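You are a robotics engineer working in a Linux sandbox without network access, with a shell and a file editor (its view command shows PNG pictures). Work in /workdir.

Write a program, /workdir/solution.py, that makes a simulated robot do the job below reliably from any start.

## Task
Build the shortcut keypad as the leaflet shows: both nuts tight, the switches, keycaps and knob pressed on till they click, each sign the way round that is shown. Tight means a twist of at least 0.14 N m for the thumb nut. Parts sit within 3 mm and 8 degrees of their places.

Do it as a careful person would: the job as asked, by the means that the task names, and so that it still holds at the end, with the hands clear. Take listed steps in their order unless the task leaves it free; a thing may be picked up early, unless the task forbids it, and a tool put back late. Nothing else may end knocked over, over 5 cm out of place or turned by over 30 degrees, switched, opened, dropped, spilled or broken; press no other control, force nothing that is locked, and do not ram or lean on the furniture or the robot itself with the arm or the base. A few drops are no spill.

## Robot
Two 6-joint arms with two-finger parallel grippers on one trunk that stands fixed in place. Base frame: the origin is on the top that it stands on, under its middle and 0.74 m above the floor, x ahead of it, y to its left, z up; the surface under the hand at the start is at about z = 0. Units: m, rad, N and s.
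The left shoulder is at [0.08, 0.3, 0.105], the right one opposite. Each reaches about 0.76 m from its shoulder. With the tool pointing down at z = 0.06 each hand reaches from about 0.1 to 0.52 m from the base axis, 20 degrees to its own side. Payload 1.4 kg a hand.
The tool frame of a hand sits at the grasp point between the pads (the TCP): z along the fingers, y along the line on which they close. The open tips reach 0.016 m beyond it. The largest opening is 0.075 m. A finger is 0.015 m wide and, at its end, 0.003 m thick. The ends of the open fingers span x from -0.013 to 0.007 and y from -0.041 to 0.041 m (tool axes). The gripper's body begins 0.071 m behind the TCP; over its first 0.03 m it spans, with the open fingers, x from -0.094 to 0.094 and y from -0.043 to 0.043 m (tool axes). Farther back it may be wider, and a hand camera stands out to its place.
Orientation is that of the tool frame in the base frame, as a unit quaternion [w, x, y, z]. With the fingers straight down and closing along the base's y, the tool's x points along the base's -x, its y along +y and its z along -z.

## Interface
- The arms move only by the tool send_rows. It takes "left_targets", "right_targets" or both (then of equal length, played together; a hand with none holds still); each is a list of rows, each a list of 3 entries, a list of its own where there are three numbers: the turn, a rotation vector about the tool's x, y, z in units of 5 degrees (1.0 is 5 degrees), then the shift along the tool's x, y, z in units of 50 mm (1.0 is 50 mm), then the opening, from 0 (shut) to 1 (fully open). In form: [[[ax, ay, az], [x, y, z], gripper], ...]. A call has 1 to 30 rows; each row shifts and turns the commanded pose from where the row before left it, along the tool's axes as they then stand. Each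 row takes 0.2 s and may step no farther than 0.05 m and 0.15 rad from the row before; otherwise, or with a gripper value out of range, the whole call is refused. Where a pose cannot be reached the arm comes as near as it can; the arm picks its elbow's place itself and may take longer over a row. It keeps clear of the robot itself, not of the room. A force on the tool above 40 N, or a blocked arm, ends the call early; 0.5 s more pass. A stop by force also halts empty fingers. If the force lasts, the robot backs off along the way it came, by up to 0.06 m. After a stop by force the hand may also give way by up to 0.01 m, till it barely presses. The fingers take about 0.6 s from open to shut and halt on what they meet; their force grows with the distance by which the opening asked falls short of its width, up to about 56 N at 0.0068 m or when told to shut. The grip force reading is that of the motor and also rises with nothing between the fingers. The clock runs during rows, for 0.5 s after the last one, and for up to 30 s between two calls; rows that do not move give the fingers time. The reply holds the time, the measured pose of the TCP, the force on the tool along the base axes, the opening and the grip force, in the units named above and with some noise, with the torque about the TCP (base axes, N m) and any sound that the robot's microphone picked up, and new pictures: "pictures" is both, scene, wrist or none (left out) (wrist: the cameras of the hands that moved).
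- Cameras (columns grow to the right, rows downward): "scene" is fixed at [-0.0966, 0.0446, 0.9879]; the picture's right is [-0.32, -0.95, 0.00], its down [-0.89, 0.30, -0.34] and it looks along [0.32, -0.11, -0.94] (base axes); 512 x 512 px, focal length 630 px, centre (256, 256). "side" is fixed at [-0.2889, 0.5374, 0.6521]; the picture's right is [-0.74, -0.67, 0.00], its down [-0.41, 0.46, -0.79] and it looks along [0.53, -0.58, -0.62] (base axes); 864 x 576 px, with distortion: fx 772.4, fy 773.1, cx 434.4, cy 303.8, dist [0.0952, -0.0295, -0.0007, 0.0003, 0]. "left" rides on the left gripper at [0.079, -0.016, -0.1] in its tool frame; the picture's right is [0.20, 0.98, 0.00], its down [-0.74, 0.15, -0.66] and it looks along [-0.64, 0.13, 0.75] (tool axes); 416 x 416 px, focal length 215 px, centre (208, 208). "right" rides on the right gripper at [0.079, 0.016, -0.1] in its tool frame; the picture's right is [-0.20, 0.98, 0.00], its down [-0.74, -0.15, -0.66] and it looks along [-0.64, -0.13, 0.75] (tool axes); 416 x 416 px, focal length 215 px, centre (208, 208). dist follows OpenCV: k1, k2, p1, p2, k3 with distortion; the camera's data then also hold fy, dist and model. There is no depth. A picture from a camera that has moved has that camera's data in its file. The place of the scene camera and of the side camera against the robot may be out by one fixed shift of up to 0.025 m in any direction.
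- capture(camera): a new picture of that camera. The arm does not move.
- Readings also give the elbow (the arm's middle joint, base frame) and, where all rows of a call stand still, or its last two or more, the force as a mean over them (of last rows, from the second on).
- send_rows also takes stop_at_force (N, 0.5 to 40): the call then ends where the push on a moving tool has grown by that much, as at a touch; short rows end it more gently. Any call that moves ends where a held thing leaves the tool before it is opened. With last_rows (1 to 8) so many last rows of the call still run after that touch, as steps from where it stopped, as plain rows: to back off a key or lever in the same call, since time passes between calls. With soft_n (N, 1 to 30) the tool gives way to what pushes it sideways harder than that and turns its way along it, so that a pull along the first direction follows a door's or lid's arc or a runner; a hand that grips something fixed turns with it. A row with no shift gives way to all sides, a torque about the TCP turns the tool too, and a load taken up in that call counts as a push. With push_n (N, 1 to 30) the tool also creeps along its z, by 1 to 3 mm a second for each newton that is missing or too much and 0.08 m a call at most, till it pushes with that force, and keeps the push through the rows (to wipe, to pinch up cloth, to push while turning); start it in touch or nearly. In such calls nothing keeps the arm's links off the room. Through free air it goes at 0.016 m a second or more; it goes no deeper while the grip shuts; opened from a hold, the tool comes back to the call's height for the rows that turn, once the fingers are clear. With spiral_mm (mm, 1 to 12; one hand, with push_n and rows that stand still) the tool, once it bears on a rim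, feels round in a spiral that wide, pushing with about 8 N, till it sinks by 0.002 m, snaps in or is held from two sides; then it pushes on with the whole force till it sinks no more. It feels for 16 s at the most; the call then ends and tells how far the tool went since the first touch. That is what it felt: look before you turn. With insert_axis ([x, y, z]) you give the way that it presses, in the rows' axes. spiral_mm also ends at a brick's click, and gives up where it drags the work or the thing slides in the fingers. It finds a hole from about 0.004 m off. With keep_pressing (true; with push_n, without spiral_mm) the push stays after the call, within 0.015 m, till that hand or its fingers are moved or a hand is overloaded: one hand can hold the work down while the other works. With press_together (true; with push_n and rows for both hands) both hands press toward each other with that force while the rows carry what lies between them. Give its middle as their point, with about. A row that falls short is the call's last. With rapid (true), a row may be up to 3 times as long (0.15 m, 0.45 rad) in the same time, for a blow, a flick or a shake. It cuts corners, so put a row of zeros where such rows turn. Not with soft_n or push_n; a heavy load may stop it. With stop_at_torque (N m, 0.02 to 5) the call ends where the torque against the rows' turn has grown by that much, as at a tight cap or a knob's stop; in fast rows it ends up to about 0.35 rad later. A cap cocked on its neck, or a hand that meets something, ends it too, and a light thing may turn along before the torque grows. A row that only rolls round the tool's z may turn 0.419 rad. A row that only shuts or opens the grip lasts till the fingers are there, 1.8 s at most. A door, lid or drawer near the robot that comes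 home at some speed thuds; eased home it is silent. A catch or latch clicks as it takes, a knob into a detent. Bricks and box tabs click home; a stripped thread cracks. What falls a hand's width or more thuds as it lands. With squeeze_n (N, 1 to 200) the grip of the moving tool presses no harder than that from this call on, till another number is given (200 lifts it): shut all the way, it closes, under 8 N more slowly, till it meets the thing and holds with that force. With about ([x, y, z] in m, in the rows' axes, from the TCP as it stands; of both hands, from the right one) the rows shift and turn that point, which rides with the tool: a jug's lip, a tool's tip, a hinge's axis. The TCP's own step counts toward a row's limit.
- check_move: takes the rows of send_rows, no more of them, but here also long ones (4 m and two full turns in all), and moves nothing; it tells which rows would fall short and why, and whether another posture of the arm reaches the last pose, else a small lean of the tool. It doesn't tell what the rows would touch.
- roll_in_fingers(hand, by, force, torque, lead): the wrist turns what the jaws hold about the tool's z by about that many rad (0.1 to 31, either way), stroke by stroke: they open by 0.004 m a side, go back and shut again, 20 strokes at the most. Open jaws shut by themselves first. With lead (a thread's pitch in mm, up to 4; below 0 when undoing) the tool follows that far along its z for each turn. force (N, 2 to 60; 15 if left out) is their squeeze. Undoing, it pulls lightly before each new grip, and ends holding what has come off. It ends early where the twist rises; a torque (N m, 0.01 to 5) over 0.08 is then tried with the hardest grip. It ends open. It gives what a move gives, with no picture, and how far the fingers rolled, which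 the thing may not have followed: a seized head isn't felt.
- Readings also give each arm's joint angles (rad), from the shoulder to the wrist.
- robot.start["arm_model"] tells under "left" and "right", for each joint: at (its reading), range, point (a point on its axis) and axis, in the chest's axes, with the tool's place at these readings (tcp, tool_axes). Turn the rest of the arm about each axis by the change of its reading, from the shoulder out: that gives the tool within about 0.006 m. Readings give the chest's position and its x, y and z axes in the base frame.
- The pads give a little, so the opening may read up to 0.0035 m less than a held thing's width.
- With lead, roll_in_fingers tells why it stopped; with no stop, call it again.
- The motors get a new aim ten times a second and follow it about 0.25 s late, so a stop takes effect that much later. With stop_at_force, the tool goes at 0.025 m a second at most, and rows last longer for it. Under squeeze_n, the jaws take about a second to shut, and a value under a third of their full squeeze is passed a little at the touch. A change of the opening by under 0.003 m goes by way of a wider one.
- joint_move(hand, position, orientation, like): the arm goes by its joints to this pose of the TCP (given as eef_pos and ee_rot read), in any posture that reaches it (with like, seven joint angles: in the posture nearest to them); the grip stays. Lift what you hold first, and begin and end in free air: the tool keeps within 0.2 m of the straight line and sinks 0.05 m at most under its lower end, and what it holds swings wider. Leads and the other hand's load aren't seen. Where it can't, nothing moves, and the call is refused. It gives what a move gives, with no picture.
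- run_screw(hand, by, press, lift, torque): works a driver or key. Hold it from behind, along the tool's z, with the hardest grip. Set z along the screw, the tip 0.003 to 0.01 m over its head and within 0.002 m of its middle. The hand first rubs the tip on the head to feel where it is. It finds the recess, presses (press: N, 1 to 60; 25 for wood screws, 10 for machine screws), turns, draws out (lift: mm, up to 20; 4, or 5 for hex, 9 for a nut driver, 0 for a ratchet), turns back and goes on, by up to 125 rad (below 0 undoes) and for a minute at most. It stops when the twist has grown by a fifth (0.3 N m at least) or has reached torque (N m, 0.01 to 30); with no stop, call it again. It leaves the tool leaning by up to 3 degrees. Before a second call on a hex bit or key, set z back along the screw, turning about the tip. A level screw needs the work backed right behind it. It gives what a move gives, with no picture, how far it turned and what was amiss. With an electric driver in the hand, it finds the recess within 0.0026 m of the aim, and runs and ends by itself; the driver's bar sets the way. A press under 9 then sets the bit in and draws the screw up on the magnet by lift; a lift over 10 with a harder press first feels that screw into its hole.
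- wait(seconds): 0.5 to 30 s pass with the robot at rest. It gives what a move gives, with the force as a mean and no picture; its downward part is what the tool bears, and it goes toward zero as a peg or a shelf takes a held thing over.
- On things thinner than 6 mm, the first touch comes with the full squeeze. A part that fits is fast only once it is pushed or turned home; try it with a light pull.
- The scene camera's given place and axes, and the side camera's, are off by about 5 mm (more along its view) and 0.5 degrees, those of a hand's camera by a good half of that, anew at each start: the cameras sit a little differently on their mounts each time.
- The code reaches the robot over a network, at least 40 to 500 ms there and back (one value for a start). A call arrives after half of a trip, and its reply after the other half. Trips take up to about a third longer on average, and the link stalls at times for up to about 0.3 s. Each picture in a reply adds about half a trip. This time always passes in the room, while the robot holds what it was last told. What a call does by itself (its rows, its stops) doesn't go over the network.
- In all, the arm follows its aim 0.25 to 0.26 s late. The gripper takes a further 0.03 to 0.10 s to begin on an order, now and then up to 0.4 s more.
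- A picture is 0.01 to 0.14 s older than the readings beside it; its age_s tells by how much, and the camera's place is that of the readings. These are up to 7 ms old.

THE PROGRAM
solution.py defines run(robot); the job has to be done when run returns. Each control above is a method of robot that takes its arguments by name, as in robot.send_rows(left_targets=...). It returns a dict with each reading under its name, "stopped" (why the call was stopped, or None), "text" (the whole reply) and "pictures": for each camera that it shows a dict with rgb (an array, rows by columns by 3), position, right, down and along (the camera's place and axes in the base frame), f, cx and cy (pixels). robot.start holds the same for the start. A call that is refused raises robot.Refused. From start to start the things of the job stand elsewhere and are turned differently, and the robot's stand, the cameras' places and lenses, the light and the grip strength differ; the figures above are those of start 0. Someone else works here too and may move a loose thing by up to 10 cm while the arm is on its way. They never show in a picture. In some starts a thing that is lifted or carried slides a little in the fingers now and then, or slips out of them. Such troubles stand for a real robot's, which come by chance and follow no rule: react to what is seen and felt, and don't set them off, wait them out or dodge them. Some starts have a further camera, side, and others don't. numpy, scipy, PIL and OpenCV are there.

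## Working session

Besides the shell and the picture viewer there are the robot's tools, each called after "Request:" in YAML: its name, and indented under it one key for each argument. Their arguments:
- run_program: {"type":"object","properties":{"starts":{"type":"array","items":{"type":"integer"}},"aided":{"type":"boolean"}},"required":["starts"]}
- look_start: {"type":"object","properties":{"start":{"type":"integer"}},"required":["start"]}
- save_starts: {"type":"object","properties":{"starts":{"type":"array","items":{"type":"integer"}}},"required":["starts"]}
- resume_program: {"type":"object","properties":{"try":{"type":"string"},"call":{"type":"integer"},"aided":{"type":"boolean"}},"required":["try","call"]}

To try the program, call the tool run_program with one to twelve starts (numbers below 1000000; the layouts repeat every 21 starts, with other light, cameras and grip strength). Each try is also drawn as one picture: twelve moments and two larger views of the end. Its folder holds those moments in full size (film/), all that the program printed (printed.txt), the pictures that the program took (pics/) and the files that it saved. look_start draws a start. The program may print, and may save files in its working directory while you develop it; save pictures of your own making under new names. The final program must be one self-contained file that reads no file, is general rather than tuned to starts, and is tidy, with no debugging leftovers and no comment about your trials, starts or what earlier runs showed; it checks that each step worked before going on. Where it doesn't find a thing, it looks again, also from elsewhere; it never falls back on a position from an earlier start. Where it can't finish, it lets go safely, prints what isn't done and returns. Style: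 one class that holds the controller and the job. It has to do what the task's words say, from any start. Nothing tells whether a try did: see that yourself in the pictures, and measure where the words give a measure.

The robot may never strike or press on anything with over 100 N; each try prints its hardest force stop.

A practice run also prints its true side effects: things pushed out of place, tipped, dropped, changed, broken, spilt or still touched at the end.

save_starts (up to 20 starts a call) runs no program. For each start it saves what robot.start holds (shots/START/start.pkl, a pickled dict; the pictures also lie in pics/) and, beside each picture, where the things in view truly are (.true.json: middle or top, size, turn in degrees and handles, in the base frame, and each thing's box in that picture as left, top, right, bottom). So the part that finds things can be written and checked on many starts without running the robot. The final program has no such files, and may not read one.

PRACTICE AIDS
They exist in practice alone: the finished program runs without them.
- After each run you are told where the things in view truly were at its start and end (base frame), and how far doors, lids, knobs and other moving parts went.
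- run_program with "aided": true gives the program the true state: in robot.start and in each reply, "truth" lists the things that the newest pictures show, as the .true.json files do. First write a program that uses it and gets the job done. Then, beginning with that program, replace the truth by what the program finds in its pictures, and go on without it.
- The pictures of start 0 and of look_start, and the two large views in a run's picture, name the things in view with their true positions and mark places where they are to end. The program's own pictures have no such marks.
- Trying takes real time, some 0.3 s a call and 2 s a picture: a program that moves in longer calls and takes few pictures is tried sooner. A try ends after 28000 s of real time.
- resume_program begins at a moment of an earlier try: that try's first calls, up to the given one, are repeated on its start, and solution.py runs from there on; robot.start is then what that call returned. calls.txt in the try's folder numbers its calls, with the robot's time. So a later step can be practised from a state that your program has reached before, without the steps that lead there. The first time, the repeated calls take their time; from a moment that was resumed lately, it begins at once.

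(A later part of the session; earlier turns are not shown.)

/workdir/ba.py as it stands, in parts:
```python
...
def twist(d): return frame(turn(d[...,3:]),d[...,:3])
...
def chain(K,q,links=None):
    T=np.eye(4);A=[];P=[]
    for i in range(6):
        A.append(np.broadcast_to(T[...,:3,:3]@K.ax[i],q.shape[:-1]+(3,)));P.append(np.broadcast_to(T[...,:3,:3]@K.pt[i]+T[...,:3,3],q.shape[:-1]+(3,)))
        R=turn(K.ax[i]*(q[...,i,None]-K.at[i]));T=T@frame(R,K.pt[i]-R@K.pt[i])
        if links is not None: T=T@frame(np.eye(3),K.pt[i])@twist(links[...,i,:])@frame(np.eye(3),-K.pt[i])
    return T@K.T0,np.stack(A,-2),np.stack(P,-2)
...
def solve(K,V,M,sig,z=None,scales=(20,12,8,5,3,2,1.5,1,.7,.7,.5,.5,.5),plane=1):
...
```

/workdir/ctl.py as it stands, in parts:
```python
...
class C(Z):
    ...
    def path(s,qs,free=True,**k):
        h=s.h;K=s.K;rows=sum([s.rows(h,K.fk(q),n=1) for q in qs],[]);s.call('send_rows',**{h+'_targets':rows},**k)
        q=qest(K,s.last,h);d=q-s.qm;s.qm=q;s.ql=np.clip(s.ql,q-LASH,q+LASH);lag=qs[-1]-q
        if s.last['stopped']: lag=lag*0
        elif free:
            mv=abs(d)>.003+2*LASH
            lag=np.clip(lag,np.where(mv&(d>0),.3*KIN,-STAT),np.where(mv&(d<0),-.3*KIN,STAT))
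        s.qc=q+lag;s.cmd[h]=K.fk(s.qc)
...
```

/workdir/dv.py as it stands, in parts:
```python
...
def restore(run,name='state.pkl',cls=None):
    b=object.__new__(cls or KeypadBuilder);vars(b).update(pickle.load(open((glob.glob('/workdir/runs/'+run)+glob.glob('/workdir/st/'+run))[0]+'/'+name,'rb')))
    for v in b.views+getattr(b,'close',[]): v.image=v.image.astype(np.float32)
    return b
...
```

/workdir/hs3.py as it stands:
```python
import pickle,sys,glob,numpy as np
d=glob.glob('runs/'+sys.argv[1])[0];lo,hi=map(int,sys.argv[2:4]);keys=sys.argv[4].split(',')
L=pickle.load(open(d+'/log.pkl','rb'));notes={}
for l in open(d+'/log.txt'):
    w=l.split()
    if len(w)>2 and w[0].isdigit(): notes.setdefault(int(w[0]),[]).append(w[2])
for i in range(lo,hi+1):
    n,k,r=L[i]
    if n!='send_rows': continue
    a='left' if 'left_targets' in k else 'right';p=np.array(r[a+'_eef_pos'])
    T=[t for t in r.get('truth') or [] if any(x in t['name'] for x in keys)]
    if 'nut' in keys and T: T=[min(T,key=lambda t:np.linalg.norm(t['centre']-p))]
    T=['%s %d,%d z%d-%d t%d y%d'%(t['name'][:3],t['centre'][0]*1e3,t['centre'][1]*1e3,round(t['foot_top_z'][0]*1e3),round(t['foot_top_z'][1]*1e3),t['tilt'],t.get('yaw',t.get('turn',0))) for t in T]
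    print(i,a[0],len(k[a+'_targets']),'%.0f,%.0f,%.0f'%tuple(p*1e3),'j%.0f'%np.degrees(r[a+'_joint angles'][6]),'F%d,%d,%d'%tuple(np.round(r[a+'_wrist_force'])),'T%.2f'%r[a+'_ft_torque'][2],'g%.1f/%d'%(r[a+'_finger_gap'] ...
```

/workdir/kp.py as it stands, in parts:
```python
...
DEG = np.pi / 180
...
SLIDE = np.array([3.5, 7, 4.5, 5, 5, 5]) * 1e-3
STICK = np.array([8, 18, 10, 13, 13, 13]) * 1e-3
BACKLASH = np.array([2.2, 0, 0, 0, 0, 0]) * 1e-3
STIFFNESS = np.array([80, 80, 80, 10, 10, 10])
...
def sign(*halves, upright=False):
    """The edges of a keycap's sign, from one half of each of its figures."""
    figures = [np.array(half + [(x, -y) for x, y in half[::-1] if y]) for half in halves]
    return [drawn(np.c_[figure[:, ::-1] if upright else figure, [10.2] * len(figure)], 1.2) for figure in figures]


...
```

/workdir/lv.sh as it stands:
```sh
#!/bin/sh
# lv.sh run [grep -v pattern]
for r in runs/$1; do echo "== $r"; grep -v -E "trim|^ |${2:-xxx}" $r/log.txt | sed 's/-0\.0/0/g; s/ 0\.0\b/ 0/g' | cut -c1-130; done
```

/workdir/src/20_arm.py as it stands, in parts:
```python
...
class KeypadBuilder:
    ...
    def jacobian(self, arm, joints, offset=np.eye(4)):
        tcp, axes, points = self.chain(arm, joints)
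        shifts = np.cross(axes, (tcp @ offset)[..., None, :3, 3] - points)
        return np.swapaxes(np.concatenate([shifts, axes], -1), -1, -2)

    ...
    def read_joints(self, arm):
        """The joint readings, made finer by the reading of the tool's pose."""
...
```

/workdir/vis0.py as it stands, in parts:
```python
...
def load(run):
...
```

```bash
cd /workdir; cat > w1.py <<'E'
import pickle,sys,glob,numpy as np
np.set_printoptions(suppress=True,precision=1,linewidth=200)
d=glob.glob('runs/'+sys.argv[1])[0];key=sys.argv[2];lo,hi=map(int,sys.argv[3:5])
L=pickle.load(open(d+'/log.pkl','rb'))
print([t for t in L[0][2]['truth'] if 'base' in t['name'] or key in t['name']][:3])
base=None
notes={}
for l in open(d+'/log.txt'):
    w=l.split()
    if len(w)>2 and w[0].isdigit() and w[2] in('sunk','eased','MISHAP','gap'): notes[int(w[0])]=' '.join(w[2:9])
for i,(n,k,r) in enumerate(L):
    T={t['name']:t for t in r.get('truth') or []}
    b=[t for n_,t in T.items() if 'keypad base' in n_ or n_=='base']
    if b: base=b[0]
    if i in notes and lo<=i<=hi:
        o=[t for n_,t in T.items() if key in n_]
        a=np.radians(base.get('yaw',base.get('turn',0)));R=np.array([[np.cos(a),np.sin(a)],[-np.sin(a),np.cos(a)]])
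        print(i,notes[i],np.array(base['centre'][:2])*1e3,base.get('yaw',base.get('turn')),[(R@(np.array(t['centre'][:2])-base['centre'][:2])*1e3,t.get('yaw',t.get('turn'))) for t in o])
E
python w1.py 059_start137 board 0 950 | cut -c1-420
```

```text
[{'name': 'keypad base', 'centre': [0.232, -0.081, 0.019], 'size': [0.226, 0.074, 0.037], 'yaw': -77.0, 'tilt': 0, 'foot_top_z': [0.0, 0.037]}, {'name': 'circuit board', 'centre': [0.352, -0.102, 0.019], 'size': [0.21, 0.044, 0.018], 'yaw': -95.0, 'tilt': 0, 'foot_top_z': [0.01, 0.028]}]
52 gap 10.6 [-0.4 -0.7 1.7] | z10-28 [232. -81.] -77.0 [(array([ 47.5, 112.2]), -94.0)]
67 sunk [0.5 1.6 -0.7 2.0 0.3 -0.1] [232. -81.] -77.0 [(array([-0.4, 11.4]), -77.0)]
75 sunk [0.3 -0.1 -0.2 0.4 -0.3 0.8] [232. -81.] -77.0 [(array([-1.1,  8.5]), -76.0)]
81 sunk [-0.1 0.1 -0.2 -0.4 -0.6 0.2] [232. -81.] -77.0 [(array([-0.9,  9.4]), -76.0)]
88 sunk [0.4 0.2 -0.4 -0.0 -0.6 0.3] [232. -81.] -77.0 [(array([-2.8,  9.9]), -76.0)]
94 sunk [0.5 0.2 -0.5 -0.1 -0.7 0.5] [232. -81.] -77.0 [(array([-0.1,  8.2]), -76.0)]
99 sunk [0.0 0.0 -0.4 -0.3 -0.4 -0.1] [232. -81.] -77.0 [(array([ 1.5, 10.9]), -77.0)]
108 sunk [0.1 -0.3 -0.4 0.0 -0.5 0.4] [232. -81.] -77.0 [(array([-1.1,  8.5]), -76.0)]
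120 sunk [-1.2 0.8 -0.5 -0.7 -0.6 0.1] [232. -81.] -77.0 [(array([-2.4, 11.8]), -77.0)]
133 sunk [-0.6 0.5 -0.9 -0.5 0.1 0.0] [232. -81.] -77.0 [(array([-3.8, 10.1]), -77.0)]
148 sunk [-0.8 1.4 -0.5 -0.6 -0.5 -0.0] [232. -81.] -77.0 [(array([-1.2, 12.6]), -77.0)]
154 sunk [-0.1 -0.5 -0.4 -0.7 -0.6 0.1] [232. -81.] -77.0 [(array([1.1, 9. ]), -76.0)]
168 sunk [-0.1 -0.5 -0.5 0.7 -0.3 -0.0] [232. -81.] -77.0 [(array([ 0.3, 10.2]), -77.0)]
177 sunk [0.3 -0.7 -0.6 -0.4 -0.4 0.1] [232. -81.] -77.0 [(array([-3.8, 10.1]), -76.0)]
191 sunk [0.3 -0.2 -0.5 0.3 -0.4 0.1] [232. -81.] -77.0 [(array([-0.1,  8.2]), -77.0)]
198 sunk [0.1 0.3 -0.5 -0.2 -0.6 0.0] [232. -81.] -77.0 [(array([-3.1,  8.9]), -77.0)]
212 sunk [-0.3 -0.9 -0.6 0.5 -0.5 0.2] [232. -81.] -77.0 [(array([-1.6, 10.6]), -77.0)]
214 MISHAP the board does not go in [232. -81.] -77.0 [(array([-0.4,  7.3]), -77.0)]
283 gap 10.8 [-0.0 -1.0 2.2] | z0-63 [232. -81.] -77.0 [(array([-164.1,    9.2]), 87.0)]
286 MISHAP the board slipped out of the [232. -81.] -77.0 [(array([-182.7,   17.6]), 74.0)]
310 gap 10.7 [0.1 -0.1 0.2] | z0-35 [232. -81.] -77.0 [(array([-182.7,   17.6]), 74.0)]
337 gap 10.9 [2.4 1.5 -0.8] | z0-18 [232. -81.] -77.0 [(array([-253.7,   65.8]), -91.0)]
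352 sunk [-3.1 2.5 5.6 -1.0 3.5 -1.3] [232. -81.] -77.0 [(array([ 8.3, 22.7]), -78.0)]
366 sunk [-3.0 3.7 7.1 0.7 3.1 -0.9] [232. -81.] -77.0 [(array([ 8.1, 21.7]), -76.0)]
377 sunk [-1.8 3.0 8.2 0.2 1.0 -0.7] [232. -81.] -77.0 [(array([ 9.1, 21.5]), -76.0)]
387 sunk [-1.5 6.1 7.9 1.8 -0.4 0.0] [232. -81.] -77.0 [(array([ 8.1, 21.7]), -75.0)]
401 sunk [-0.1 9.9 -5.4 2.7 0.7 -0.1] [232. -81.] -77.0 [(array([ 9.4, 27.6]), -73.0)]
412 sunk [-3.5 10.1 11.6 4.6 -1.0 0.1] [231. -82.] -77.0 [(array([ 4.1, 26.8]), -78.0)]
423 sunk [-0.6 5.8 6.2 -0.5 -1.2 -0.7] [231. -82.] -77.0 [(array([ 6.1, 22.2]), -80.0)]
437 sunk [0.5 4.9 6.2 -0.2 0.2 -1.5] [231. -82.] -77.0 [(array([10. , 21.3]), -81.0)]
442 sunk [0.3 6.5 6.8 1.7 -0.0 -0.8] [231. -82.] -77.0 [(array([ 7.3, 22.9]), -80.0)]
447 sunk [-1.6 6.1 8.3 1.8 -0.5 -0.6] [231. -82.] -77.0 [(array([ 5.7, 20.2]), -81.0)]
458 sunk [-0.7 7.0 8.5 3.2 1.2 -1.3] [231. -82.] -77.0 [(array([ 7.8, 24.9]), -80.0)]
464 sunk [-0.5 6.3 8.3 1.8 -0.3 -0.6] [231. -82.] -77.0 [(array([ 7.6, 23.9]), -79.0)]
468 sunk [-1.3 4.2 7.6 1.1 -0.1 -0.6] [231. -82.] -77.0 [(array([ 6.7, 15.9]), -79.0)]
482 sunk [0.1 6.4 8.0 1.1 -2.8 -0.9] [231. -82.] -77.0 [(array([ 5.5, 19.3]), -82.0)]
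494 sunk [-2.7 3.8 -2.0 -0.6 -3.5 -0.7] [231. -82.] -77.0 [(array([ 0.5, 15.3]), -82.0)]
509 sunk [-8.8 0.3 -3.6 -3.4 16.7 3.5] [230. -82.] -78.0 [(array([ 7. , 13.8]), -82.0)]
511 MISHAP the right arm was stopped: stopped [230. -82.] -78.0 [(array([ 0.2, 20.4]), -85.0)]
543 MISHAP the fingers missed the board [] [226. -83.] -81.0 [(array([-271.7,  176.7]), -8.0)]
566 gap 11.1 [-0.1 -0.3 0.1] | z0-18 [226. -83.] -81.0 [(array([-269.1,  174.2]), -8.0)]
590 gap 10.7 [2.3 -0.6 -0.6] | z0-18 [226. -83.] -81.0 [(array([-258.6,   55.1]), -92.0)]
593 MISHAP the board slipped out of the [226. -83.] -81.0 [(array([-247.1,   44.2]), -87.0)]
623 gap 11.1 [1.1 -1.4 -0.1] | z0-18 [226. -83.] -81.0 [(array([-249.1,   44.5]), -87.0)]
633 sunk [-1.1 2.6 7.5 -0.2 -0.5 -0.2] [226. -83.] -81.0 [(array([ 8.1, 19. ]), -80.0)]
637 sunk [-1.5 3.2 7.7 0.4 -0.1 -0.2] [226. -83.] -81.0 [(array([ 7.9, 18. ]), -80.0)]
646 sunk [-1.4 3.5 7.8 -0.1 -0.1 -0.3] [226. -83.] -81.0 [(array([ 8.1, 19. ]), -80.0)]
655 sunk [-0.7 5.7 8.9 1.5 -0.9 0.7] [226. -83.] -81.0 [(array([ 7.9, 18. ]), -79.0)]
669 sunk [-1.4 3.7 8.5 1.4 0.5 -0.2] [226. -83.] -81.0 [(array([ 8.2, 20. ]), -80.0)]
683 sunk [-0.1 4.4 9.4 1.9 -2.3 0.2] [226. -83.] -81.0 [(array([ 8.1, 19. ]), -79.0)]
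692 sunk [-2.0 4.7 8.7 1.5 0.3 0.0] [226. -83.] -81.0 [(array([ 8.2, 20. ]), -80.0)]
705 sunk [-0.7 3.3 9.1 0.5 -0.7 -0.1] [226. -83.] -81.0 [(array([ 8.2, 20. ]), -79.0)]
713 sunk [-1.0 5.2 9.3 1.8 -1.5 1.0] [226. -83.] -81.0 [(array([ 7.9, 18. ]), -79.0)]
727 sunk [-0.8 3.4 8.8 0.5 0.3 -0.6] [226. -83.] -81.0 [(array([ 8.4, 20.9]), -80.0)]
737 sunk [-1.5 6.5 9.3 2.8 -1.1 0.9] [226. -83.] -81.0 [(array([ 8.1, 19. ]), -79.0)]
751 sunk [-1.5 4.4 9.0 2.0 0.9 -0.2] [226. -83.] -81.0 [(array([ 8.2, 20. ]), -80.0)]
765 sunk [-0.9 4.7 10.1 2.0 -2.0 0.0] [226. -83.] -81.0 [(array([ 6.1, 19.3]), -79.0)]
777 sunk [-1.4 5.3 8.0 1.6 -0.5 0.4] [226. -83.] -81.0 [(array([ 6.2, 20.3]), -79.0)]
784 sunk [-4.2 12.0 6.2 2.4 0.9 0.2] [226. -83.] -81.0 [(array([ 5.1, 25.5]), -78.0)]
794 sunk [-3.1 10.1 6.5 3.0 0.7 -0.1] [226. -83.] -81.0 [(array([ 4.9, 24.5]), -78.0)]
796 MISHAP the board does not go in [226. -83.] -81.0 [(array([ 5.1, 25.5]), -79.0)]
819 gap 11.1 [-1.4 0.6 -0.5] | z0-18 [226. -83.] -81.0 [(array([-317. ,  140.3]), -47.0)]
842 gap 11.0 [-1.1 -1.1 -0.2] | z0-18 [226. -83.] -81.0 [(array([-256.6,   60.9]), -92.0)]
848 sunk [-0.8 1.8 3.3 -0.1 -0.5 0.2] [226. -83.] -81.0 [(array([ 7. , 12.1]), -79.0)]
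861 sunk [-0.4 1.9 4.5 -0.2 -0.5 -0.0] [226. -83.] -81.0 [(array([ 7.8, 10.9]), -79.0)]
866 sunk [-0.4 1.7 4.8 0.5 -0.3 0.1] [226. -83.] -81.0 [(array([7.6, 9.9]), -78.0)]
876 sunk [-0.8 2.2 4.9 0.7 -0.1 0.0] [226. -83.] -81.0 [(array([ 8.9, 11.7]), -79.0)]
884 sunk [-0.0 1.6 4.6 0.1 -0.6 0.3] [226. -83.] -81.0 [(array([7.6, 9.9]), -79.0)]
890 sunk [-0.3 1.7 4.4 0.6 -0.1 0.3] [226. -83.] -81.0 [(array([ 8.8, 10.8]), -79.0)]
900 sunk [-0.2 1.9 4.6 0.4 -0.3 0.4] [226. -83.] -81.0 [(array([ 6.8, 11.1]), -79.0)]
911 sunk [-0.4 1.9 4.5 0.2 -0.2 0.1] [226. -83.] -81.0 [(array([7.6, 9.9]), -79.0)]
916 sunk [-0.3 1.7 4.6 0.1 -0.2 -0.0] [226. -83.] -81.0 [(array([ 8.8, 10.8]), -79.0)]
927 sunk [-0.1 1.9 4.5 0.5 -0.3 -0.3] [226. -83.] -81.0 [(array([ 6.8, 11.1]), -79.0)]
933 sunk [-0.9 1.7 4.6 0.4 -0.2 -0.1] [226. -83.] -81.0 [(array([7.6, 9.9]), -79.0)]
941 sunk [-0.7 1.6 4.7 0.6 -0.2 -0.1] [226. -83.] -81.0 [(array([7.5, 8.9]), -79.0)]
947 sunk [-1.1 1.5 4.6 0.4 -0.6 0.3] [226. -83.] -81.0 [(array([ 8.1, 12.9]), -79.0)]
```

```bash
cd /workdir; ./lv.sh '059_start137' | grep -E "keypad|studs|plan|short|located"; python hs3.py 059_start137 214 224 board; python hs3.py 059_start137 33 40 board
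```

```text
32 72s plan board True right True 0.89 0.00 2 [243.7 -76.7]
37 106s short? ['row 12 (row 12: joint 6 at its end (1 is at the shoulder); short by 0.014 m and 0.017 rad)']
37 106s keypad 0.47 [-0.5 -0.1 1.0 -0.1 0.1 0] #0
38 108s studs [0.0 -0.4 -1.0 -1.0 0 0] 0.39 #1
38 108s studs [-0.3 0.3 0 0 0 0] #2
223 300s plan board True right True 4.5 1.00 2 [243.6 -75.9]
225 304s keypad 0.33 [5.3 2.2 -5.2 0.7 -0.3 0] #22
226 306s studs [-1.6 -0.4 -0.7 0 -1.2 -1.1] -5.7 #23
226 306s studs [-0.1 0 -0.1 0 0 0] #24
241 338s located board 0.42 [200.4 92.2 15.5] 0 | z0-60 t13
245 349s plan board True right True 5.7 2.0 2 [246.2 -78.5]
247 353s keypad 0.37 [4.9 -1.3 -1.6 -0.1 1.4 1.0] #26
248 355s studs [0.8 -0.3 -1.2 -0.9 -0.3 0.3] -8.5 #27
248 355s studs [0.2 0.1 0 0 0 0] #28
255 372s plan board True left False 8.3 1.0 2 [240.0 180.0]
299 427s located board 0.53 [207.4 101.9 9.9] 0 | z0-35 t5
301 427s plan board True left False 7.3 0.00 2 [240.0 180.0]
322 466s plan board True right True 3.3 2.0 2 [246.4 -84.4]
324 470s keypad 0.34 [0 5.9 0.4 1.9 0 -0.2] #35
325 472s studs [1.0 -0.2 0.3 -1.6 1.3 0.7] -7.8 #36
325 472s studs [0.4 0.4 0 0 0 0] #37
522 712s plan board True left False 7.3 0.00 2 [240.0 180.0]
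526 716s plan board True left False 7.3 0.00 2 [240.0 180.0]
530 721s plan board True left False 7.3 0.00 2 [240.0 180.0]
555 758s located board 0.46 [352.2 214.0 1.2] 0 | z0-18 t0
557 758s plan board True left False 7.3 0.00 2 [240.0 180.0]
577 795s plan board True right True 3.2 2.0 2 [253.5 -84.2]
579 799s keypad 0.30 [0.5 -9.1 -2.3 1.3 -1.1 -2.8] #66
580 801s studs [0.2 -1.4 0.4 -0.5 0.2 0.3] -9.7 #67
580 801s studs [0.2 0.3 0.1 0 0 0] #68
609 843s located board 0.49 [228.2 170.5 2.6] 0 | z0-18 t0
611 843s plan board True right True 3.1 2.0 2 [244.2 -87.9]
613 854s keypad 0.33 [-1.6 1.1 1.6 0.8 -0.3 -2.1] #71
614 856s studs [0.6 -0.6 0.2 -1.3 0.6 0.5] -7.8 #72
614 856s studs [0.2 0.4 0 0 0 0] #73
808 1071s plan board True left False 7.3 0.00 2 [240.0 180.0]
830 1100s plan board True right True 3.2 2.0 2 [245.3 -87.1]
832 1105s keypad 0.35 [-3.7 -4.1 4.6 0.5 0 0] #95
833 1106s studs [0.9 -0.7 0.2 -0.5 0.5 0.7] -3.0 #96
833 1106s studs [0.7 -0.2 0 0 0 0] #97
214 r 2 255,-145,61 j105 F0,-1,-1 T0.03 g10.6/32   cir 239,-79 z39-62 t2 y-77 load,MISHAP
215 r 2 255,-148,81 j104 F0,0,-1 T-0.01 g10.6/33   cir 238,-81 z58-83 t3 y-76 
217 r 25 217,124,34 j-15 F0,1,7 T-0.05 g10.6/32   cir 206,90 z0-61 t12 y88 
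218 r 11 215,125,31 j-15 F-1,-2,21 T0.00 g10.6/32   cir 206,90 z0-61 t12 y88 
219 r 2 216,125,33 j-15 F-2,-2,3 T-0.02 g10.6/32   cir 206,90 z0-61 t12 y88 
220 r 1 217,126,34 j-15 F1,1,5 T-0.02 g20.8/0   cir 201,91 z0-61 t12 y87 
221 r 6 217,126,32 j-15 F2,3,1 T0.00 g20.8/0   cir 201,93 z0-60 t12 y87 
37 r 17 259,-83,181 j118 F0,-1,0 T0.08 g74.9/0   cir 352,-102 z10-28 t0 y-95 short?,keypad
38 r 5 260,-147,77 j106 F0,0,1 T0.03 g74.9/0   cir 352,-102 z10-28 t0 y-95 studs,studs
40 r 8 348,-166,61 j112 F-1,1,1 T0.03 g26.2/0   cir 352,-102 z10-28 t0 y-95 confirm
```

View /workdir/runs/059_start137/film.png

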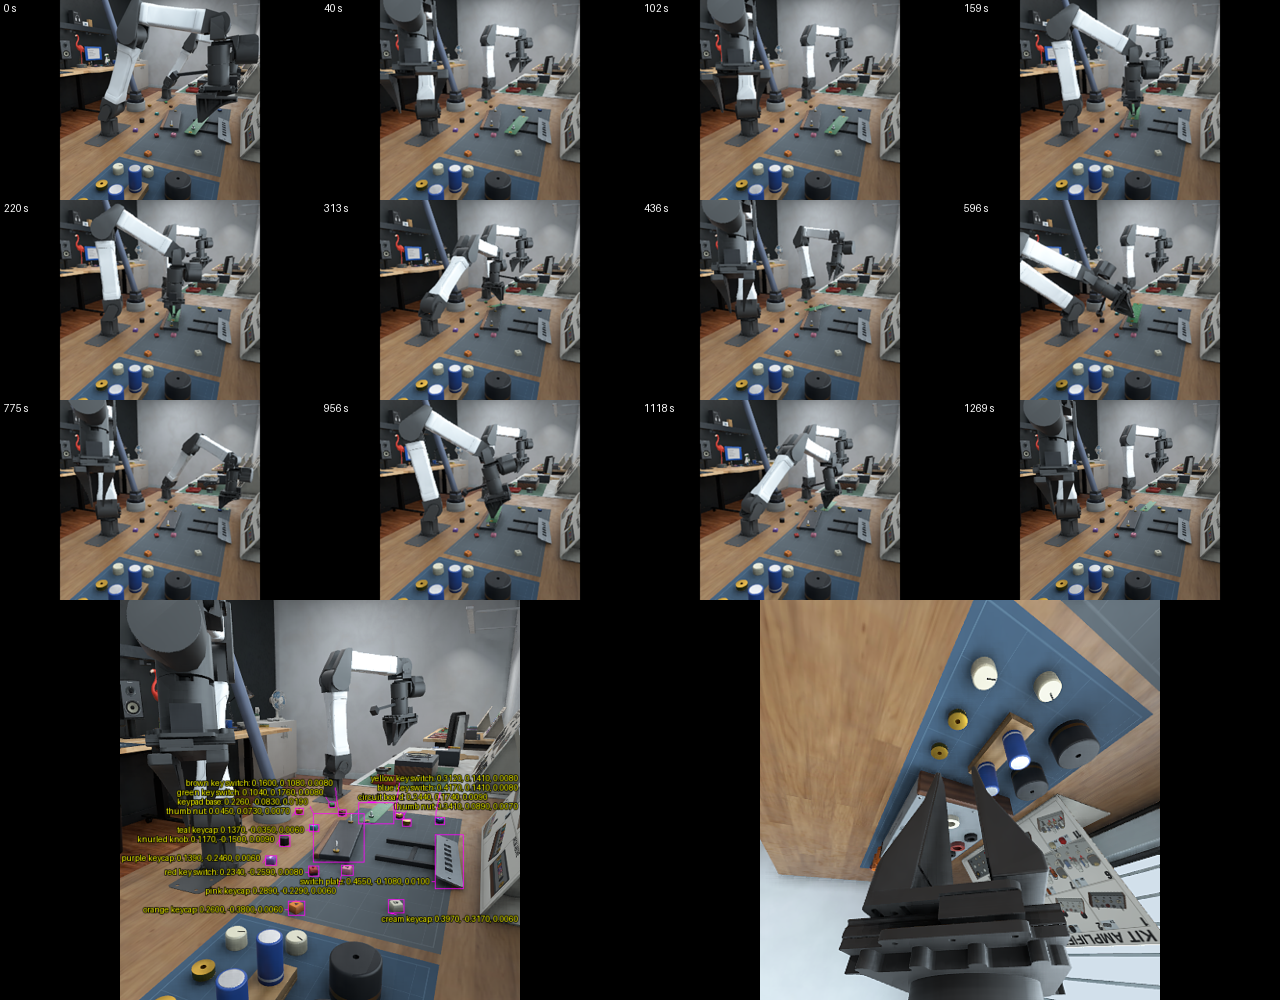

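```bash
cd /workdir; cat > w2.py <<'E'
from dv import *
np.set_printoptions(precision=2)
class R: pass
def series(run):
    L=pickle.load(open('runs/%s/log.pkl'%run,'rb'));b=restore(run);out=[]
    cmd={}
    for i,(n,k,r) in enumerate(L):
        if n not in('start','send_rows'): continue
        b.reply=r
        for arm in b.arms:
            if n=='start': cmd[arm.name]=b.chain(arm,b.read_joints(arm))[0];continue
            if arm.name+'_targets' not in k: continue
            q=b.read_joints(arm)
            for a,s,g in k[arm.name+'_targets']: cmd[arm.name]=cmd[arm.name]@twist(np.r_[np.array(s)*.05,np.array(a)*5*DEG])
            P=b.chain(arm,q)[0];C=cmd[arm.name];J=b.jacobian(arm,q)
            e=np.r_[(C-P)[:3,3],Rotation.from_matrix(C[:3,:3]@P[:3,:3].T).as_rotvec()]
            bad=bool(r['stopped']) or any('out of reach' in x for x in r)
            W=np.r_[r[arm.name+'_wrist_force'],r[arm.name+'_ft_torque']]
            out.append(np.r_[i,arm.side,bad,len(k[arm.name+'_targets']),q,np.linalg.solve(J,e)*1e3,-J.T@W/STIFFNESS*1e3,W])
    return np.array(out)
if __name__=='__main__':
  for run in sys.argv[1:]:
    A=series(run)
    for side in(1,-1):
        a=A[A[:,1]==side];bad=np.flatnonzero(a[:,2]);n=bad[0] if len(bad) else len(a)
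        print(run,side,'n',len(a),'first short',n)
        a=a[:n]
        if n<60: continue
        lag,est=a[:,10:16],a[:,16:22];free=abs(a[:,24])<2.5
        print(' lag mean',lag[free].mean(0),'sd',lag[free].std(0))
        print(' est mean',est[free].mean(0),'sd',est[free].std(0))
        print(' diff mean',(lag-est)[free].mean(0),'sd',(lag-est)[free].std(0))
        small=(abs(np.diff(a[:,4:10],axis=0)).max(1)<.02)&free[1:]&free[:-1];dl,de=np.diff(lag,axis=0)[small],np.diff(est,axis=0)[small]
        print(' slope',(dl*de).sum(0)/(dl*dl).sum(0),'resid',(dl-de).std(0)/1.41,small.sum())
E
python w2.py 059_start140 059_start143 059_start132 059_start136
```

```text
059_start140 1 n 975 first short 138
 lag mean [ 1.5  -2.07  3.43 -7.29 -0.91 -0.07] sd [4.86 8.55 7.77 6.19 4.48 6.32]
 est mean [ 0.09  0.12  0.93  4.54 -0.75 -0.94] sd [ 2.05  2.84  4.67 22.6   8.76  4.22]
 diff mean [  1.41  -2.19   2.49 -11.83  -0.16   0.87] sd [ 4.74  8.79  6.46 24.53 10.    7.48]
 slope [ 0.17  0.03  0.18 -0.84  0.41  0.25] resid [ 2.58  5.13  4.79 20.39  7.61  4.39] 51
059_start140 -1 n 282 first short 131
 lag mean [ 2.03  0.69 -8.62  2.42 -1.    0.36] sd [4.78 5.73 9.66 5.84 4.5  6.54]
 est mean [ 0.29 -0.3   0.75  6.14 -1.49  0.11] sd [ 2.48  2.58  4.58 23.54 11.28  4.54]
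 diff mean [ 1.74  0.99 -9.38 -3.71  0.49  0.25] sd [ 4.89  5.92 10.52 23.18 12.12  8.45]
 slope [ 0.37  0.04  0.35 -1.48 -0.23  0.16] resid [ 2.61  3.62  4.11 17.5  10.17  4.84] 63
059_start143 1 n 822 first short 119
 lag mean [ 2.74 -0.88 -2.44 -0.12 -0.42  2.49] sd [3.51 7.86 7.64 5.34 4.35 5.71]
 est mean [ 0.5   0.3   1.45  7.82 -2.74 -0.77] sd [ 2.3   2.67  4.91 24.35 10.75  4.67]
 diff mean [ 2.23 -1.19 -3.89 -7.95  2.32  3.26] sd [ 4.12  8.3   5.93 26.31 10.88  8.32]
 slope [-0.09 -0.06  0.44 -2.18  1.25  0.07] resid [ 3.28  6.34  4.15 19.51  9.47  5.42] 46
059_start143 -1 n 427 first short 119
 lag mean [ 0.67 -4.11  3.26 -2.94  0.54  0.3 ] sd [ 4.18 11.    8.35  4.58  4.87  5.77]
 est mean [-0.01  0.41  1.77  9.62  0.72  0.22] sd [ 2.21  2.9   4.83 24.53  9.84  4.99]
 diff mean [  0.68  -4.51   1.5  -12.56  -0.17   0.07] sd [ 4.15 11.26  6.58 26.34 11.31  7.14]
 slope [-0.29 -0.22  0.5  -1.45 -0.31  0.24] resid [ 3.12  3.77  4.28 21.68 10.43  5.52] 46
059_start132 1 n 394 first short 111
 lag mean [ 0.62 -7.25 11.2  -8.45 -0.11  0.66] sd [ 4.79 11.44 10.52  6.69  5.22  6.34]
 est mean [-0.26  0.52  1.83  9.34  1.6  -0.77] sd [ 2.15  2.57  4.98 26.36  9.99  4.34]
 diff mean [  0.88  -7.77   9.36 -17.79  -1.71   1.43] sd [ 4.7  12.1   8.86 29.15 11.1   8.39]
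 slope [ 0.02 -0.1   0.3  -1.43  0.94 -0.12] resid [ 3.24  6.71  5.39 21.8   7.94  7.17] 38
059_start132 -1 n 834 first short 155
 lag mean [-2.83 -6.81  3.32  0.37  1.66 -6.82] sd [ 5.54 10.98  9.93  5.44  5.18  6.19]
 est mean [ 0.22 -0.23  0.7   5.42 -0.16 -0.39] sd [ 1.96  3.01  5.08 24.22  9.54  4.16]
 diff mean [-3.05 -6.57  2.61 -5.05  1.83 -6.43] sd [ 5.92 11.77  8.4  24.35 10.58  7.79]
 slope [-0.03  0.08  0.3   0.17 -0.05 -0.01] resid [ 2.58  3.71  4.6  18.22  9.33  4.78] 61
059_start136 1 n 686 first short 155
 lag mean [-0.17 -2.59 -0.82  1.39 -1.58 -1.23] sd [4.51 8.7  6.52 6.19 4.37 4.27]
 est mean [ 0.09  0.08  0.51  2.15 -0.27 -0.54] sd [ 2.18  2.52  4.39 20.17 11.04  4.12]
 diff mean [-0.27 -2.66 -1.33 -0.76 -1.31 -0.69] sd [ 4.2   9.15  5.29 20.11 11.39  5.94]
 slope [ 0.18 -0.05  0.46 -1.2   2.15  0.05] resid [ 3.2   5.65  3.94 17.22  9.    4.38] 63
059_start136 -1 n 259 first short 103
 lag mean [-0.52 -5.59  9.05 -8.45  0.95 -2.14] sd [3.31 9.52 8.62 5.48 5.   6.82]
 est mean [-0.12  0.44  2.15 12.93  0.43  0.7 ] sd [ 2.5   2.84  4.63 24.09  9.83  4.83]
 diff mean [ -0.4   -6.03   6.9  -21.38   0.52  -2.84] sd [ 3.66  9.99  6.91 26.2  11.38  8.57]
 slope [-0.6   0.1   0.17 -0.39  0.53  0.28] resid [ 3.18  4.46  4.5  18.14  9.7   5.5 ] 41
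```

```bash
cd /workdir; cat > w3.py <<'E'
from dv import *
np.set_printoptions(precision=1)
def ik(b,arm,C,q):
    for _ in range(4):
        P=b.chain(arm,q)[0];e=np.r_[(C-P)[:3,3],np.cross(P[:3,:3],C[:3,:3],axis=0).sum(1)/2]
        if abs(e).max()<2e-5: break
        q=q+np.linalg.solve(b.jacobian(arm,q),e)
    return q
def series(run):
    L=pickle.load(open('runs/%s/log.pkl'%run,'rb'))[:1000];b=restore(run);out={1:[],-1:[]};cmd={};cq={}
    for i,(n,k,r) in enumerate(L):
        if n not in('start','send_rows'): continue
        b.reply=r
        for arm in b.arms:
            if n=='start': cq[arm.name]=b.read_joints(arm);cmd[arm.name]=b.chain(arm,cq[arm.name])[0];continue
            if arm.name+'_targets' not in k: continue
            q=b.read_joints(arm);path=[cq[arm.name]]
            for a,s,g in k[arm.name+'_targets']:
                cmd[arm.name]=cmd[arm.name]@twist(np.r_[np.array(s)*.05,np.array(a)*5*DEG]);path.append(ik(b,arm,cmd[arm.name],path[-1]))
            bad=1 if r['stopped'] else 2 if any('out of reach' in x for x in r) else 0
            out[arm.side].append(dict(i=i,bad=bad,path=np.array(path),q=q,F=np.array(r[arm.name+'_wrist_force']),k={x:v for x,v in k.items() if 'targets' not in x},ff=r[arm.name+'_finger_force'],z=r[arm.name+'_eef_pos'][2]))
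            cq[arm.name]=path[-1]
            if bad: cq[arm.name]=q;cmd[arm.name]=b.chain(arm,q)[0]
    return out
D={r:series(r) for r in sorted(os.path.basename(p) for p in glob.glob('runs/059*'))}
pickle.dump(D,open('lag.pkl','wb'))
E
time python w3.py; cat > w4.py <<'E'
from dv import *
D=pickle.load(open('lag.pkl','rb'))
def lastdir(path,q0,w):
    q=q0.copy();d=np.zeros(6)
    for c in path[1:]:
        n=np.clip(q,c-w,c+w);m=n-q;d=np.where(m*d<0,m,d+m);q=n
    return d
for r in D:
  for side in(1,-1):
    S=D[r][side];print(r,side,'shorts',[s['i'] for s in S if s['bad']==2][:12])
    n=next((j for j,s in enumerate(S) if s['bad']),len(S));X=[]
    for j in range(1,n):
        s=S[j]
        if abs(s['F'][2])>2.5 or s['z']<.045 or s['k'].get('rapid'): continue
        d=lastdir(s['path'],s['path'][0],8e-3);X.append(np.r_[d,s['path'][-1]-s['q']])
    X=np.array(X)*1e3
    f=lambda j,sg:X[X[:,j]*sg>10,6+j]
    print('   off',np.array([(f(j,1).mean()+f(j,-1).mean())/2 for j in range(6)]),'slide',np.array([(f(j,1).mean()-f(j,-1).mean())/2 for j in range(6)]),'sd',np.array([(f(j,1).std()+f(j,-1).std())/2 for j in range(6)]))
E
python w4.py 2>&1 | grep -v -i warn
```

```text
059_start130 1 shorts []
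   off [ 1.  -0.8 -1.6  1.4  0.4  2.1] slide [3.  8.7 9.  7.1 7.6 5.6] sd [4.1 4.3 5.5 4.1 3.6 4.8]
059_start130 -1 shorts []
   off [-0.1  4.2 -4.7  0.5 -0.2  3.6] slide [3.7 7.4 8.4 8.1 6.5 5.8] sd [3.5 7.1 5.1 3.6 3.2 4.4]
059_start132 1 shorts []
   off [ 2.  -0.3  2.6 -3.7  1.1  1.5] slide [4.2 7.6 7.1 6.3 8.9 7.1] sd [3.7 6.4 5.6 4.8 3.6 4.8]
059_start132 -1 shorts [599]
   off [-2.2 -3.1 -0.5  1.1 -0.5 -3.7] slide [3.6 8.7 8.  6.4 6.8 6.1] sd [4.4 6.  7.7 4.7 4.2 4.6]
059_start136 1 shorts [664, 666, 667, 668]
   off [-0.7  0.2 -3.8  2.1  0.7 -0.9] slide [4.5 9.7 7.9 6.9 6.2 5. ] sd [2.8 5.  3.7 2.1 1.6 3.7]
059_start136 -1 shorts []
   off [ 0.   0.2  2.6 -4.2 -0.3  0.2] slide [2.6 9.5 8.3 4.4 6.7 6.7] sd [2.5 5.  4.8 4.2 3.4 2.7]
059_start137 1 shorts []
   off [ 2.7  1.7 -5.7  2.8 -1.6  3. ] slide [2.9 7.  9.4 6.4 6.9 6.6] sd [4.1 5.1 5.5 5.2 2.7 4.6]
059_start137 -1 shorts [37]
   off [ 1.7 -0.7  2.  -0.4  0.2  2.5] slide [ 1.6  7.6 10.7  4.9  7.3  8.8] sd [3.6 4.2 4.5 4.  2.5 5. ]
059_start139 1 shorts [900]
   off [ 2.1 -0.   1.  -1.9 -0.6  0.9] slide [5.9 8.1 8.4 6.6 7.  6.1] sd [4.  5.  4.9 6.  6.1 4.2]
059_start139 -1 shorts []
   off [-1.4 -0.4 -1.6 -1.8  0.6 -0.7] slide [ 3.5 10.7  9.3  6.7  8.1  4.4] sd [4.6 5.5 6.3 4.8 3.7 4.9]
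059_start140 1 shorts []
   off [ 0.3 -0.7  0.5 -3.6 -0.8  0.6] slide [ 6.1 10.3  8.8  7.7  7.7  8. ] sd [3.  4.9 5.8 4.9 2.3 3.6]
059_start140 -1 shorts []
   off [ 0.6  1.7 -2.2  0.1  0.6  0.6] slide [5.3 8.5 7.9 7.5 7.4 5.9] sd [3.3 5.8 8.4 5.  4.1 4.8]
059_start141 1 shorts []
   off [ 1.1 -0.7  2.6 -2.6  1.1 -1.9] slide [4.  8.4 8.1 4.3 8.3 6.7] sd [3.5 7.4 7.5 6.3 2.2 3.9]
059_start141 -1 shorts []
   off [ 2.3 -0.6 -2.9  1.3 -0.   3.4] slide [ 4.6  9.7 10.3  7.2  9.2  6.1] sd [5.4 4.8 5.8 5.  3.  6.2]
059_start142 1 shorts [55, 56, 57, 58, 59]
   off [ 2.1  5.  -7.   6.6  1.1  3.9] slide [ 1.   9.   6.   6.5  7.7 10.1] sd [5.1 4.9 6.4 4.  2.4 6.2]
059_start142 -1 shorts []
   off [ 1.5  2.2 -1.4 -2.  -0.1  2.7] slide [ 4.8  8.8 10.1  8.1  9.9  6.8] sd [5.1 4.3 7.7 6.5 2.8 5.7]
059_start143 1 shorts []
   off [ 0.5  1.2 -4.3  2.7  0.3  1.4] slide [ 2.8  9.8 10.3  7.6  7.3  5.8] sd [2.4 3.1 3.4 3.4 2.3 3.3]
059_start143 -1 shorts []
   off [-0.1  1.  -2.9 -0.5  0.1 -0.5] slide [ 4.5 11.   8.7  5.1  7.7  5.9] sd [3.  4.9 4.1 2.9 3.4 2.6]
059_start144 1 shorts []
   off [-1.   0.8 -1.5 -2.1 -0.5 -1. ] slide [4.7 9.1 9.3 6.  7.8 4.2] sd [2.9 2.7 2.2 2.5 3.2 3.1]
059_start144 -1 shorts []
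   off [-0.6 -1.3 -0.3 -0.6 -0.5 -0.1] slide [4.9 9.6 8.  7.  7.6 6.5] sd [2.4 5.4 3.7 3.5 3.3 2.4]
059_start145 1 shorts []
   off [-0.7 -1.5  1.  -1.7 -0.7  0.4] slide [4.2 7.9 7.7 5.9 7.7 6.5] sd [3.  5.8 4.4 4.7 2.4 3.6]
059_start145 -1 shorts [102, 440]
   off [-0.  -0.3 -2.6  1.3  0.2  0.9] slide [4.2 7.9 9.1 5.7 8.8 5.8] sd [2.7 5.  3.  3.7 3.2 4.5]
059_start146 1 shorts []
   off [-1.   0.7 -1.3 -1.3 -0.4  0.7] slide [2.8 9.3 6.7 5.  7.1 6.3] sd [2.9 4.4 4.2 3.1 2.5 3.3]
059_start146 -1 shorts [585]
   off [ 0.5  1.5 -9.2  4.5  0.8  1.9] slide [ 4.5  9.7 10.6  8.1  8.1  5.1] sd [ 4.1  5.7 11.1  6.7  4.3  4.4]
real	0m24.124s
user	0m22.879s
sys	0m0.476s
```

```bash
cd /workdir; cat > w5.py <<'E'
from dv import *
D=pickle.load(open('lag.pkl','rb'))
SL=np.array([4.2,9,8.5,6.3,7.6,6.2])*1e-3
def lastdir(path,q0,w):
    q=q0.copy();d=np.zeros(6)
    for c in path[1:]:
        n=np.clip(q,c-w,c+w);m=n-q;d=np.where(m*d<0,m,d+m);q=n
    return d
ALL=[]
for ri,r in enumerate(D):
  b=restore(r)
  for arm in b.arms:
    S=D[r][arm.side];X=[];P=None
    for j,s in enumerate(S):
        _,ax,pt=b.chain(arm,s['q']);J=np.c_[np.cross(pt,ax),ax].T;H=inv(J)
        if P is None:
            _,ax,pt=b.chain(arm,s['path'][0]);J0=np.c_[np.cross(pt,ax),ax].T;P=J0@J0.T*8e-3**2;E=np.zeros(6);age=0
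        if s['bad']: P=J@J.T*(8e-3 if s['bad']==1 else 12e-3)**2;E=np.zeros(6);age=0;continue
        lag=s['path'][-1]-s['q']-H@E
        free=not(abs(s['F'][2])>2.5 or s['z']<.045 or s['k'].get('rapid') or (s['ff']>3 and s['z']<.058))
        d=lastdir(s['path']-H@E,S[j-1]['q'] if j else s['path'][0],SL)
        slid=abs(d)>12e-3
        if free or(s['ff']<3 and abs(s['F'][2])<2): X.append(np.r_[d,lag,s['q']-S[j-1]['q'],age*1e-3,len(s['path'])*1e-3,ri*1e-3,s['ff']*1e-3,s['i']*1e-3,s['path'][-1]-s['path'][-2],s['path'][-1]-s['path'][0]]*1e3)
        if free and slid.any():
            K=P@H.T@inv(H@P@H.T+np.diag(np.where(slid,3.5e-3,1)**2));E=E+K@(lag-np.sign(d)*SL);P=P-K@H@P+J@J.T*.15e-3**2;age+=1
    X=np.array(X);ALL.append(X);X=X[X[:,18]>6]
    f=lambda j,sg:X[X[:,j]*sg>12,6+j]
    if len(X)>30: print(r[-3:],arm.side,len(X),'off',np.array([(f(j,1).mean()+f(j,-1).mean())/2 for j in range(6)]),'slide',np.array([(f(j,1).mean()-f(j,-1).mean())/2 for j in range(6)]),'sd',np.array([(f(j,1).std()+f(j,-1).std())/2 for j in range(6)]))
pickle.dump(np.vstack(ALL),open('lag2.pkl','wb'))
E
python w5.py 2>&1 | grep -v -i warn
```

```text
130 1 84 off [ 2.  -1.7 -1.5  0.6 -0.1  1.9] slide [ 2.1 11.   7.6  5.5  7.7  5.9] sd [3.8 5.  6.9 4.9 3.7 4.8]
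130 -1 254 off [ 2.1 -1.2  0.5 -0.3  0.4  2.5] slide [ 5.4 10.4  9.3  6.4  5.8  6.8] sd [4.3 7.5 5.5 4.7 3.7 4.2]
132 1 221 off [-0.9 -3.1  1.6 -2.1  0.4 -0.6] slide [ 3.5 13.8  9.3  5.9  6.9  7.4] sd [2.9 6.2 7.8 5.5 4.4 3.2]
132 -1 197 off [-1.2 -0.7  0.6  0.8 -0.1 -2.2] slide [ 3.3 11.8  9.2  5.9  6.3  5.9] sd [4.6 5.2 5.9 4.8 4.6 4.4]
136 1 328 off [ 1.4  0.8 -0.6 -0.4 -0.1  1.6] slide [ 4.6 10.9  7.9  7.2  6.9  4.9] sd [2.9 5.2 4.5 3.7 2.8 3.7]
136 -1 84 off [ 0.4 -0.4  3.2 -2.  -0.   0.3] slide [ 1.9 12.3 10.2  6.4  8.   6.8] sd [2.4 4.9 4.1 4.  1.7 2. ]
137 1 71 off [ 0.4  2.6 -4.2  1.4  0.1  4. ] slide [ 1.   9.5 10.1  5.7  6.6  6.7] sd [4.6 8.5 8.9 7.  5.  7.9]
137 -1 196 off [ 0.5  1.9 -4.9  0.1 -0.4  1.9] slide [ 3.8 11.9 11.1  6.3  7.8  7.6] sd [ 4.4  7.5 13.4  6.2  3.1  5.3]
139 1 234 off [ 1.2 -0.1  0.1 -0.9  1.5  0.5] slide [5.3 8.3 9.1 6.4 7.7 5.3] sd [3.6 5.  5.1 5.3 4.5 4. ]
139 -1 101 off [-2.5  0.6 -0.8 -0.7 -1.1 -3.6] slide [2.2 9.8 8.  7.5 9.  6.3] sd [4.4 4.8 6.3 4.5 2.5 4.5]
140 1 285 off [ 1.  -0.8  0.8 -1.  -1.4 -0.2] slide [ 5.  11.7  8.3  6.7  8.3  7.1] sd [3.5 6.8 6.9 5.4 2.4 3.6]
140 -1 132 off [ 0.7  2.9 -6.1  1.1 -0.5  2.1] slide [ 5.  10.6  8.9  5.7  5.   8. ] sd [ 4.8  6.3 10.8  5.6  6.2  5.9]
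141 1 150 off [ 0.  -0.8  0.7 -1.7  0.5 -2.4] slide [ 4.8 12.4 10.3  5.1  7.1  5. ] sd [3.8 6.1 7.1 5.6 2.5 4.5]
141 -1 264 off [ 0.7  1.1 -2.8  1.7 -1.1  1.4] slide [ 4.  10.3 10.   6.2  9.4  6.8] sd [4.3 6.2 4.6 4.5 3.1 4.6]
142 1 320 off [-0.   0.4  0.2 -0.3 -0.7 -0.8] slide [ 2.2 12.5  7.7  5.8  5.4  7.5] sd [5.  6.5 8.  6.  5.6 5.4]
142 -1 144 off [ 0.8  2.1  1.1 -1.6 -0.5  1.1] slide [ 4.4 10.3 11.8  8.3  9.5  6. ] sd [4.  7.  8.7 7.  3.2 4.1]
143 1 236 off [ 1.  -1.2 -1.1  0.3  0.9  1.9] slide [3.4 9.8 9.9 7.5 6.  6.1] sd [2.8 5.7 3.3 3.4 2.4 3.2]
143 -1 143 off [-0.1  1.1 -1.5 -0.6 -1.2  1.4] slide [ 5.1 13.   8.6  4.7  5.6  4.9] sd [3.1 4.7 6.8 3.8 4.1 3.7]
144 1 269 off [ 3.  -0.3 -2.1  0.9  0.3  0.3] slide [ 4.8 11.6  9.2  6.5  5.4  5.8] sd [3.5 5.2 5.  4.  4.8 3.3]
144 -1 167 off [-1.4  0.8 -1.2 -0.6 -0.7  0.1] slide [3.7 9.6 7.9 6.2 6.5 6.1] sd [3.5 5.2 5.9 4.1 2.7 3.8]
145 1 192 off [ 1.   1.2 -2.6  0.9  1.   0.6] slide [ 3.  12.9  9.2  5.5  6.1  4.7] sd [2.6 5.  7.  5.4 3.9 3.3]
145 -1 181 off [-0.7  2.4 -2.5 12.4  0.9  4.1] slide [ 3.6  9.6  8.6 17.3  6.7  6.8] sd [ 3.3  7.6  8.2 23.5  5.3  3.1]
146 1 138 off [ 0.5 -0.1  1.1 -2.7 -0.3  1.8] slide [ 3.7 12.3  6.7  4.8  5.1  6. ] sd [4.4 4.7 4.8 3.7 5.1 4.6]
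146 -1 291 off [-0.9  0.9 -3.7  0.7  0.7  0.3] slide [ 3.1 10.3  9.3  7.7  8.   5.1] sd [3.4 5.2 6.8 4.8 3.8 4.2]
```

```bash
cd /workdir; cat > w6.py <<'E'
from dv import *
D=pickle.load(open('lag.pkl','rb'))
SL=np.array([4.2,10,8.5,6.3,7.3,6.2])*1e-3
def lastdir(path,q0,w):
    q=q0.copy();d=np.zeros(6)
    for c in path[1:]:
        n=np.clip(q,c-w,c+w);m=n-q;d=np.where(m*d<0,m,d+m);q=n
    return d
SS=[]
for r in D:
  b=restore(r)
  for arm in b.arms:
    S=D[r][arm.side]
    for j,s in enumerate(S):
        T,ax,pt=b.chain(arm,s['q']);s['J']=np.c_[np.cross(pt,ax),ax].T;s['H']=inv(s['J']);s['Jt']=b.jacobian(arm,s['q'])
        s['free']=not(abs(s['F'][2])>2.5 or s['z']<.045 or s['k'].get('rapid') or (s['ff']>3 and s['z']<.058)) and len(s['path'])>2
        s['q0']=S[j-1]['q'] if j else s['path'][0]
        s['d']=lastdir(s['path'],s['path'][0],SL)
        s['len']=norm(np.diff(b.chain(arm,s['path'])[0][:,:3,3],axis=0),axis=1).sum()
    SS.append(S)
pickle.dump(SS,open('lag3.pkl','wb'))
def ev(name,mode,qp=0,qo=0,ql=0,g=0):
    R=[];C=[]
    for S in SS:
        P=S[0]['J']@S[0]['J'].T*8e-3**2;E=np.zeros(6)
        for s in S:
            J,H=s['J'],s['H']
            if s['bad']: P=J@J.T*8e-3**2;E=np.zeros(6);continue
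            lag=s['path'][-1]-s['q']-H@E;slid=abs(s['d'])>12e-3;res=lag-np.sign(s['d'])*SL
            P=P+np.diag([(qp*1e-3)**2+(ql*1e-3)**2*s['len']]*3+[0]*3)+J@J.T*(qo*1e-3)**2
            if s['free']:
                if s['len']<.06: R.append(np.where(slid,res,np.nan))
                if mode=='kf':
                    K=P@H.T@inv(H@P@H.T+np.diag(np.where(slid,3e-3,8e-3)**2));E=E+K@np.where(slid,res,lag);P=P-K@H@P
                elif mode=='old':
                    m=s['q']-s['q0'];sl=abs(m)>.003+2*BACKLASH
                    E=E+J@(lag-np.clip(lag,np.where(sl&(m>0),.3*SLIDE,-STICK),np.where(sl&(m<0),-.3*SLIDE,STICK)))
                elif mode=='gain':
                    l2=np.clip(lag-g*slid*res,-STICK,STICK);E=E+J@(lag-l2)
    R=np.array(R)*1e3;print(name,qp,qo,ql,g,'mad',np.nanmedian(abs(R),0)*1.48,'p95',np.nanpercentile(abs(R),95,0))
ev('none','none');ev('old','old')
for g in(.3,.6,1): ev('gain','gain',g=g)
for a in[(0,.15,0),(.3,.1,0),(1,.1,0),(0,.1,2),(0,.1,5),(0,1,0),(.2,.5,3)]: ev('kf','kf',*a)
E
python w6.py 2>&1 | grep -v -i warn
```

```text
none 0 0 0 0 mad [5.3 9.2 8.5 6.8 4.6 6.4] p95 [13.8 23.3 24.3 15.  13.9 14.5]
old 0 0 0 0 mad [3.8 8.8 7.6 6.2 3.9 4.5] p95 [ 8.1 15.1 17.3 12.2  7.8  9.4]
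gain 0 0 0 0.3 mad [3.  6.6 5.1 4.4 3.8 3.7] p95 [ 7.6 12.3 13.1  9.5  7.1  7.4]
gain 0 0 0 0.6 mad [2.9 7.6 5.2 4.6 3.5 3.6] p95 [ 7.3 13.2 12.9 10.3  7.2  8.2]
gain 0 0 0 1 mad [3.4 9.2 6.3 5.6 3.8 4.5] p95 [ 7.6 17.1 14.2 11.2  7.5  8.7]
kf 0 0.15 0 0 mad [2.7 6.3 5.  4.3 3.3 4.2] p95 [ 7.3 11.8 12.7  9.8  8.4  8.5]
kf 0.3 0.1 0 0 mad [3.2 7.1 5.4 4.7 3.4 3.7] p95 [ 6.9 12.8 14.1 10.   8.   8.1]
kf 1 0.1 0 0 mad [4.  8.1 6.3 5.1 3.3 4.1] p95 [ 7.5 13.8 14.6 10.9  8.   8.2]
kf 0 0.1 2 0 mad [3.3 7.6 5.7 4.8 3.2 3.7] p95 [ 6.7 13.1 13.8 10.2  7.9  8.3]
kf 0 0.1 5 0 mad [3.6 8.2 6.4 5.2 3.2 4.1] p95 [ 6.8 14.3 14.8 11.1  7.8  8.3]
kf 0 1 0 0 mad [3.2 7.  5.3 4.4 3.5 3.9] p95 [ 6.7 13.1 13.3 10.2  7.7  7.6]
kf 0.2 0.5 3 0 mad [3.5 8.2 6.  5.  3.3 4. ] p95 [ 6.8 14.2 14.5 10.7  7.7  8.3]
```

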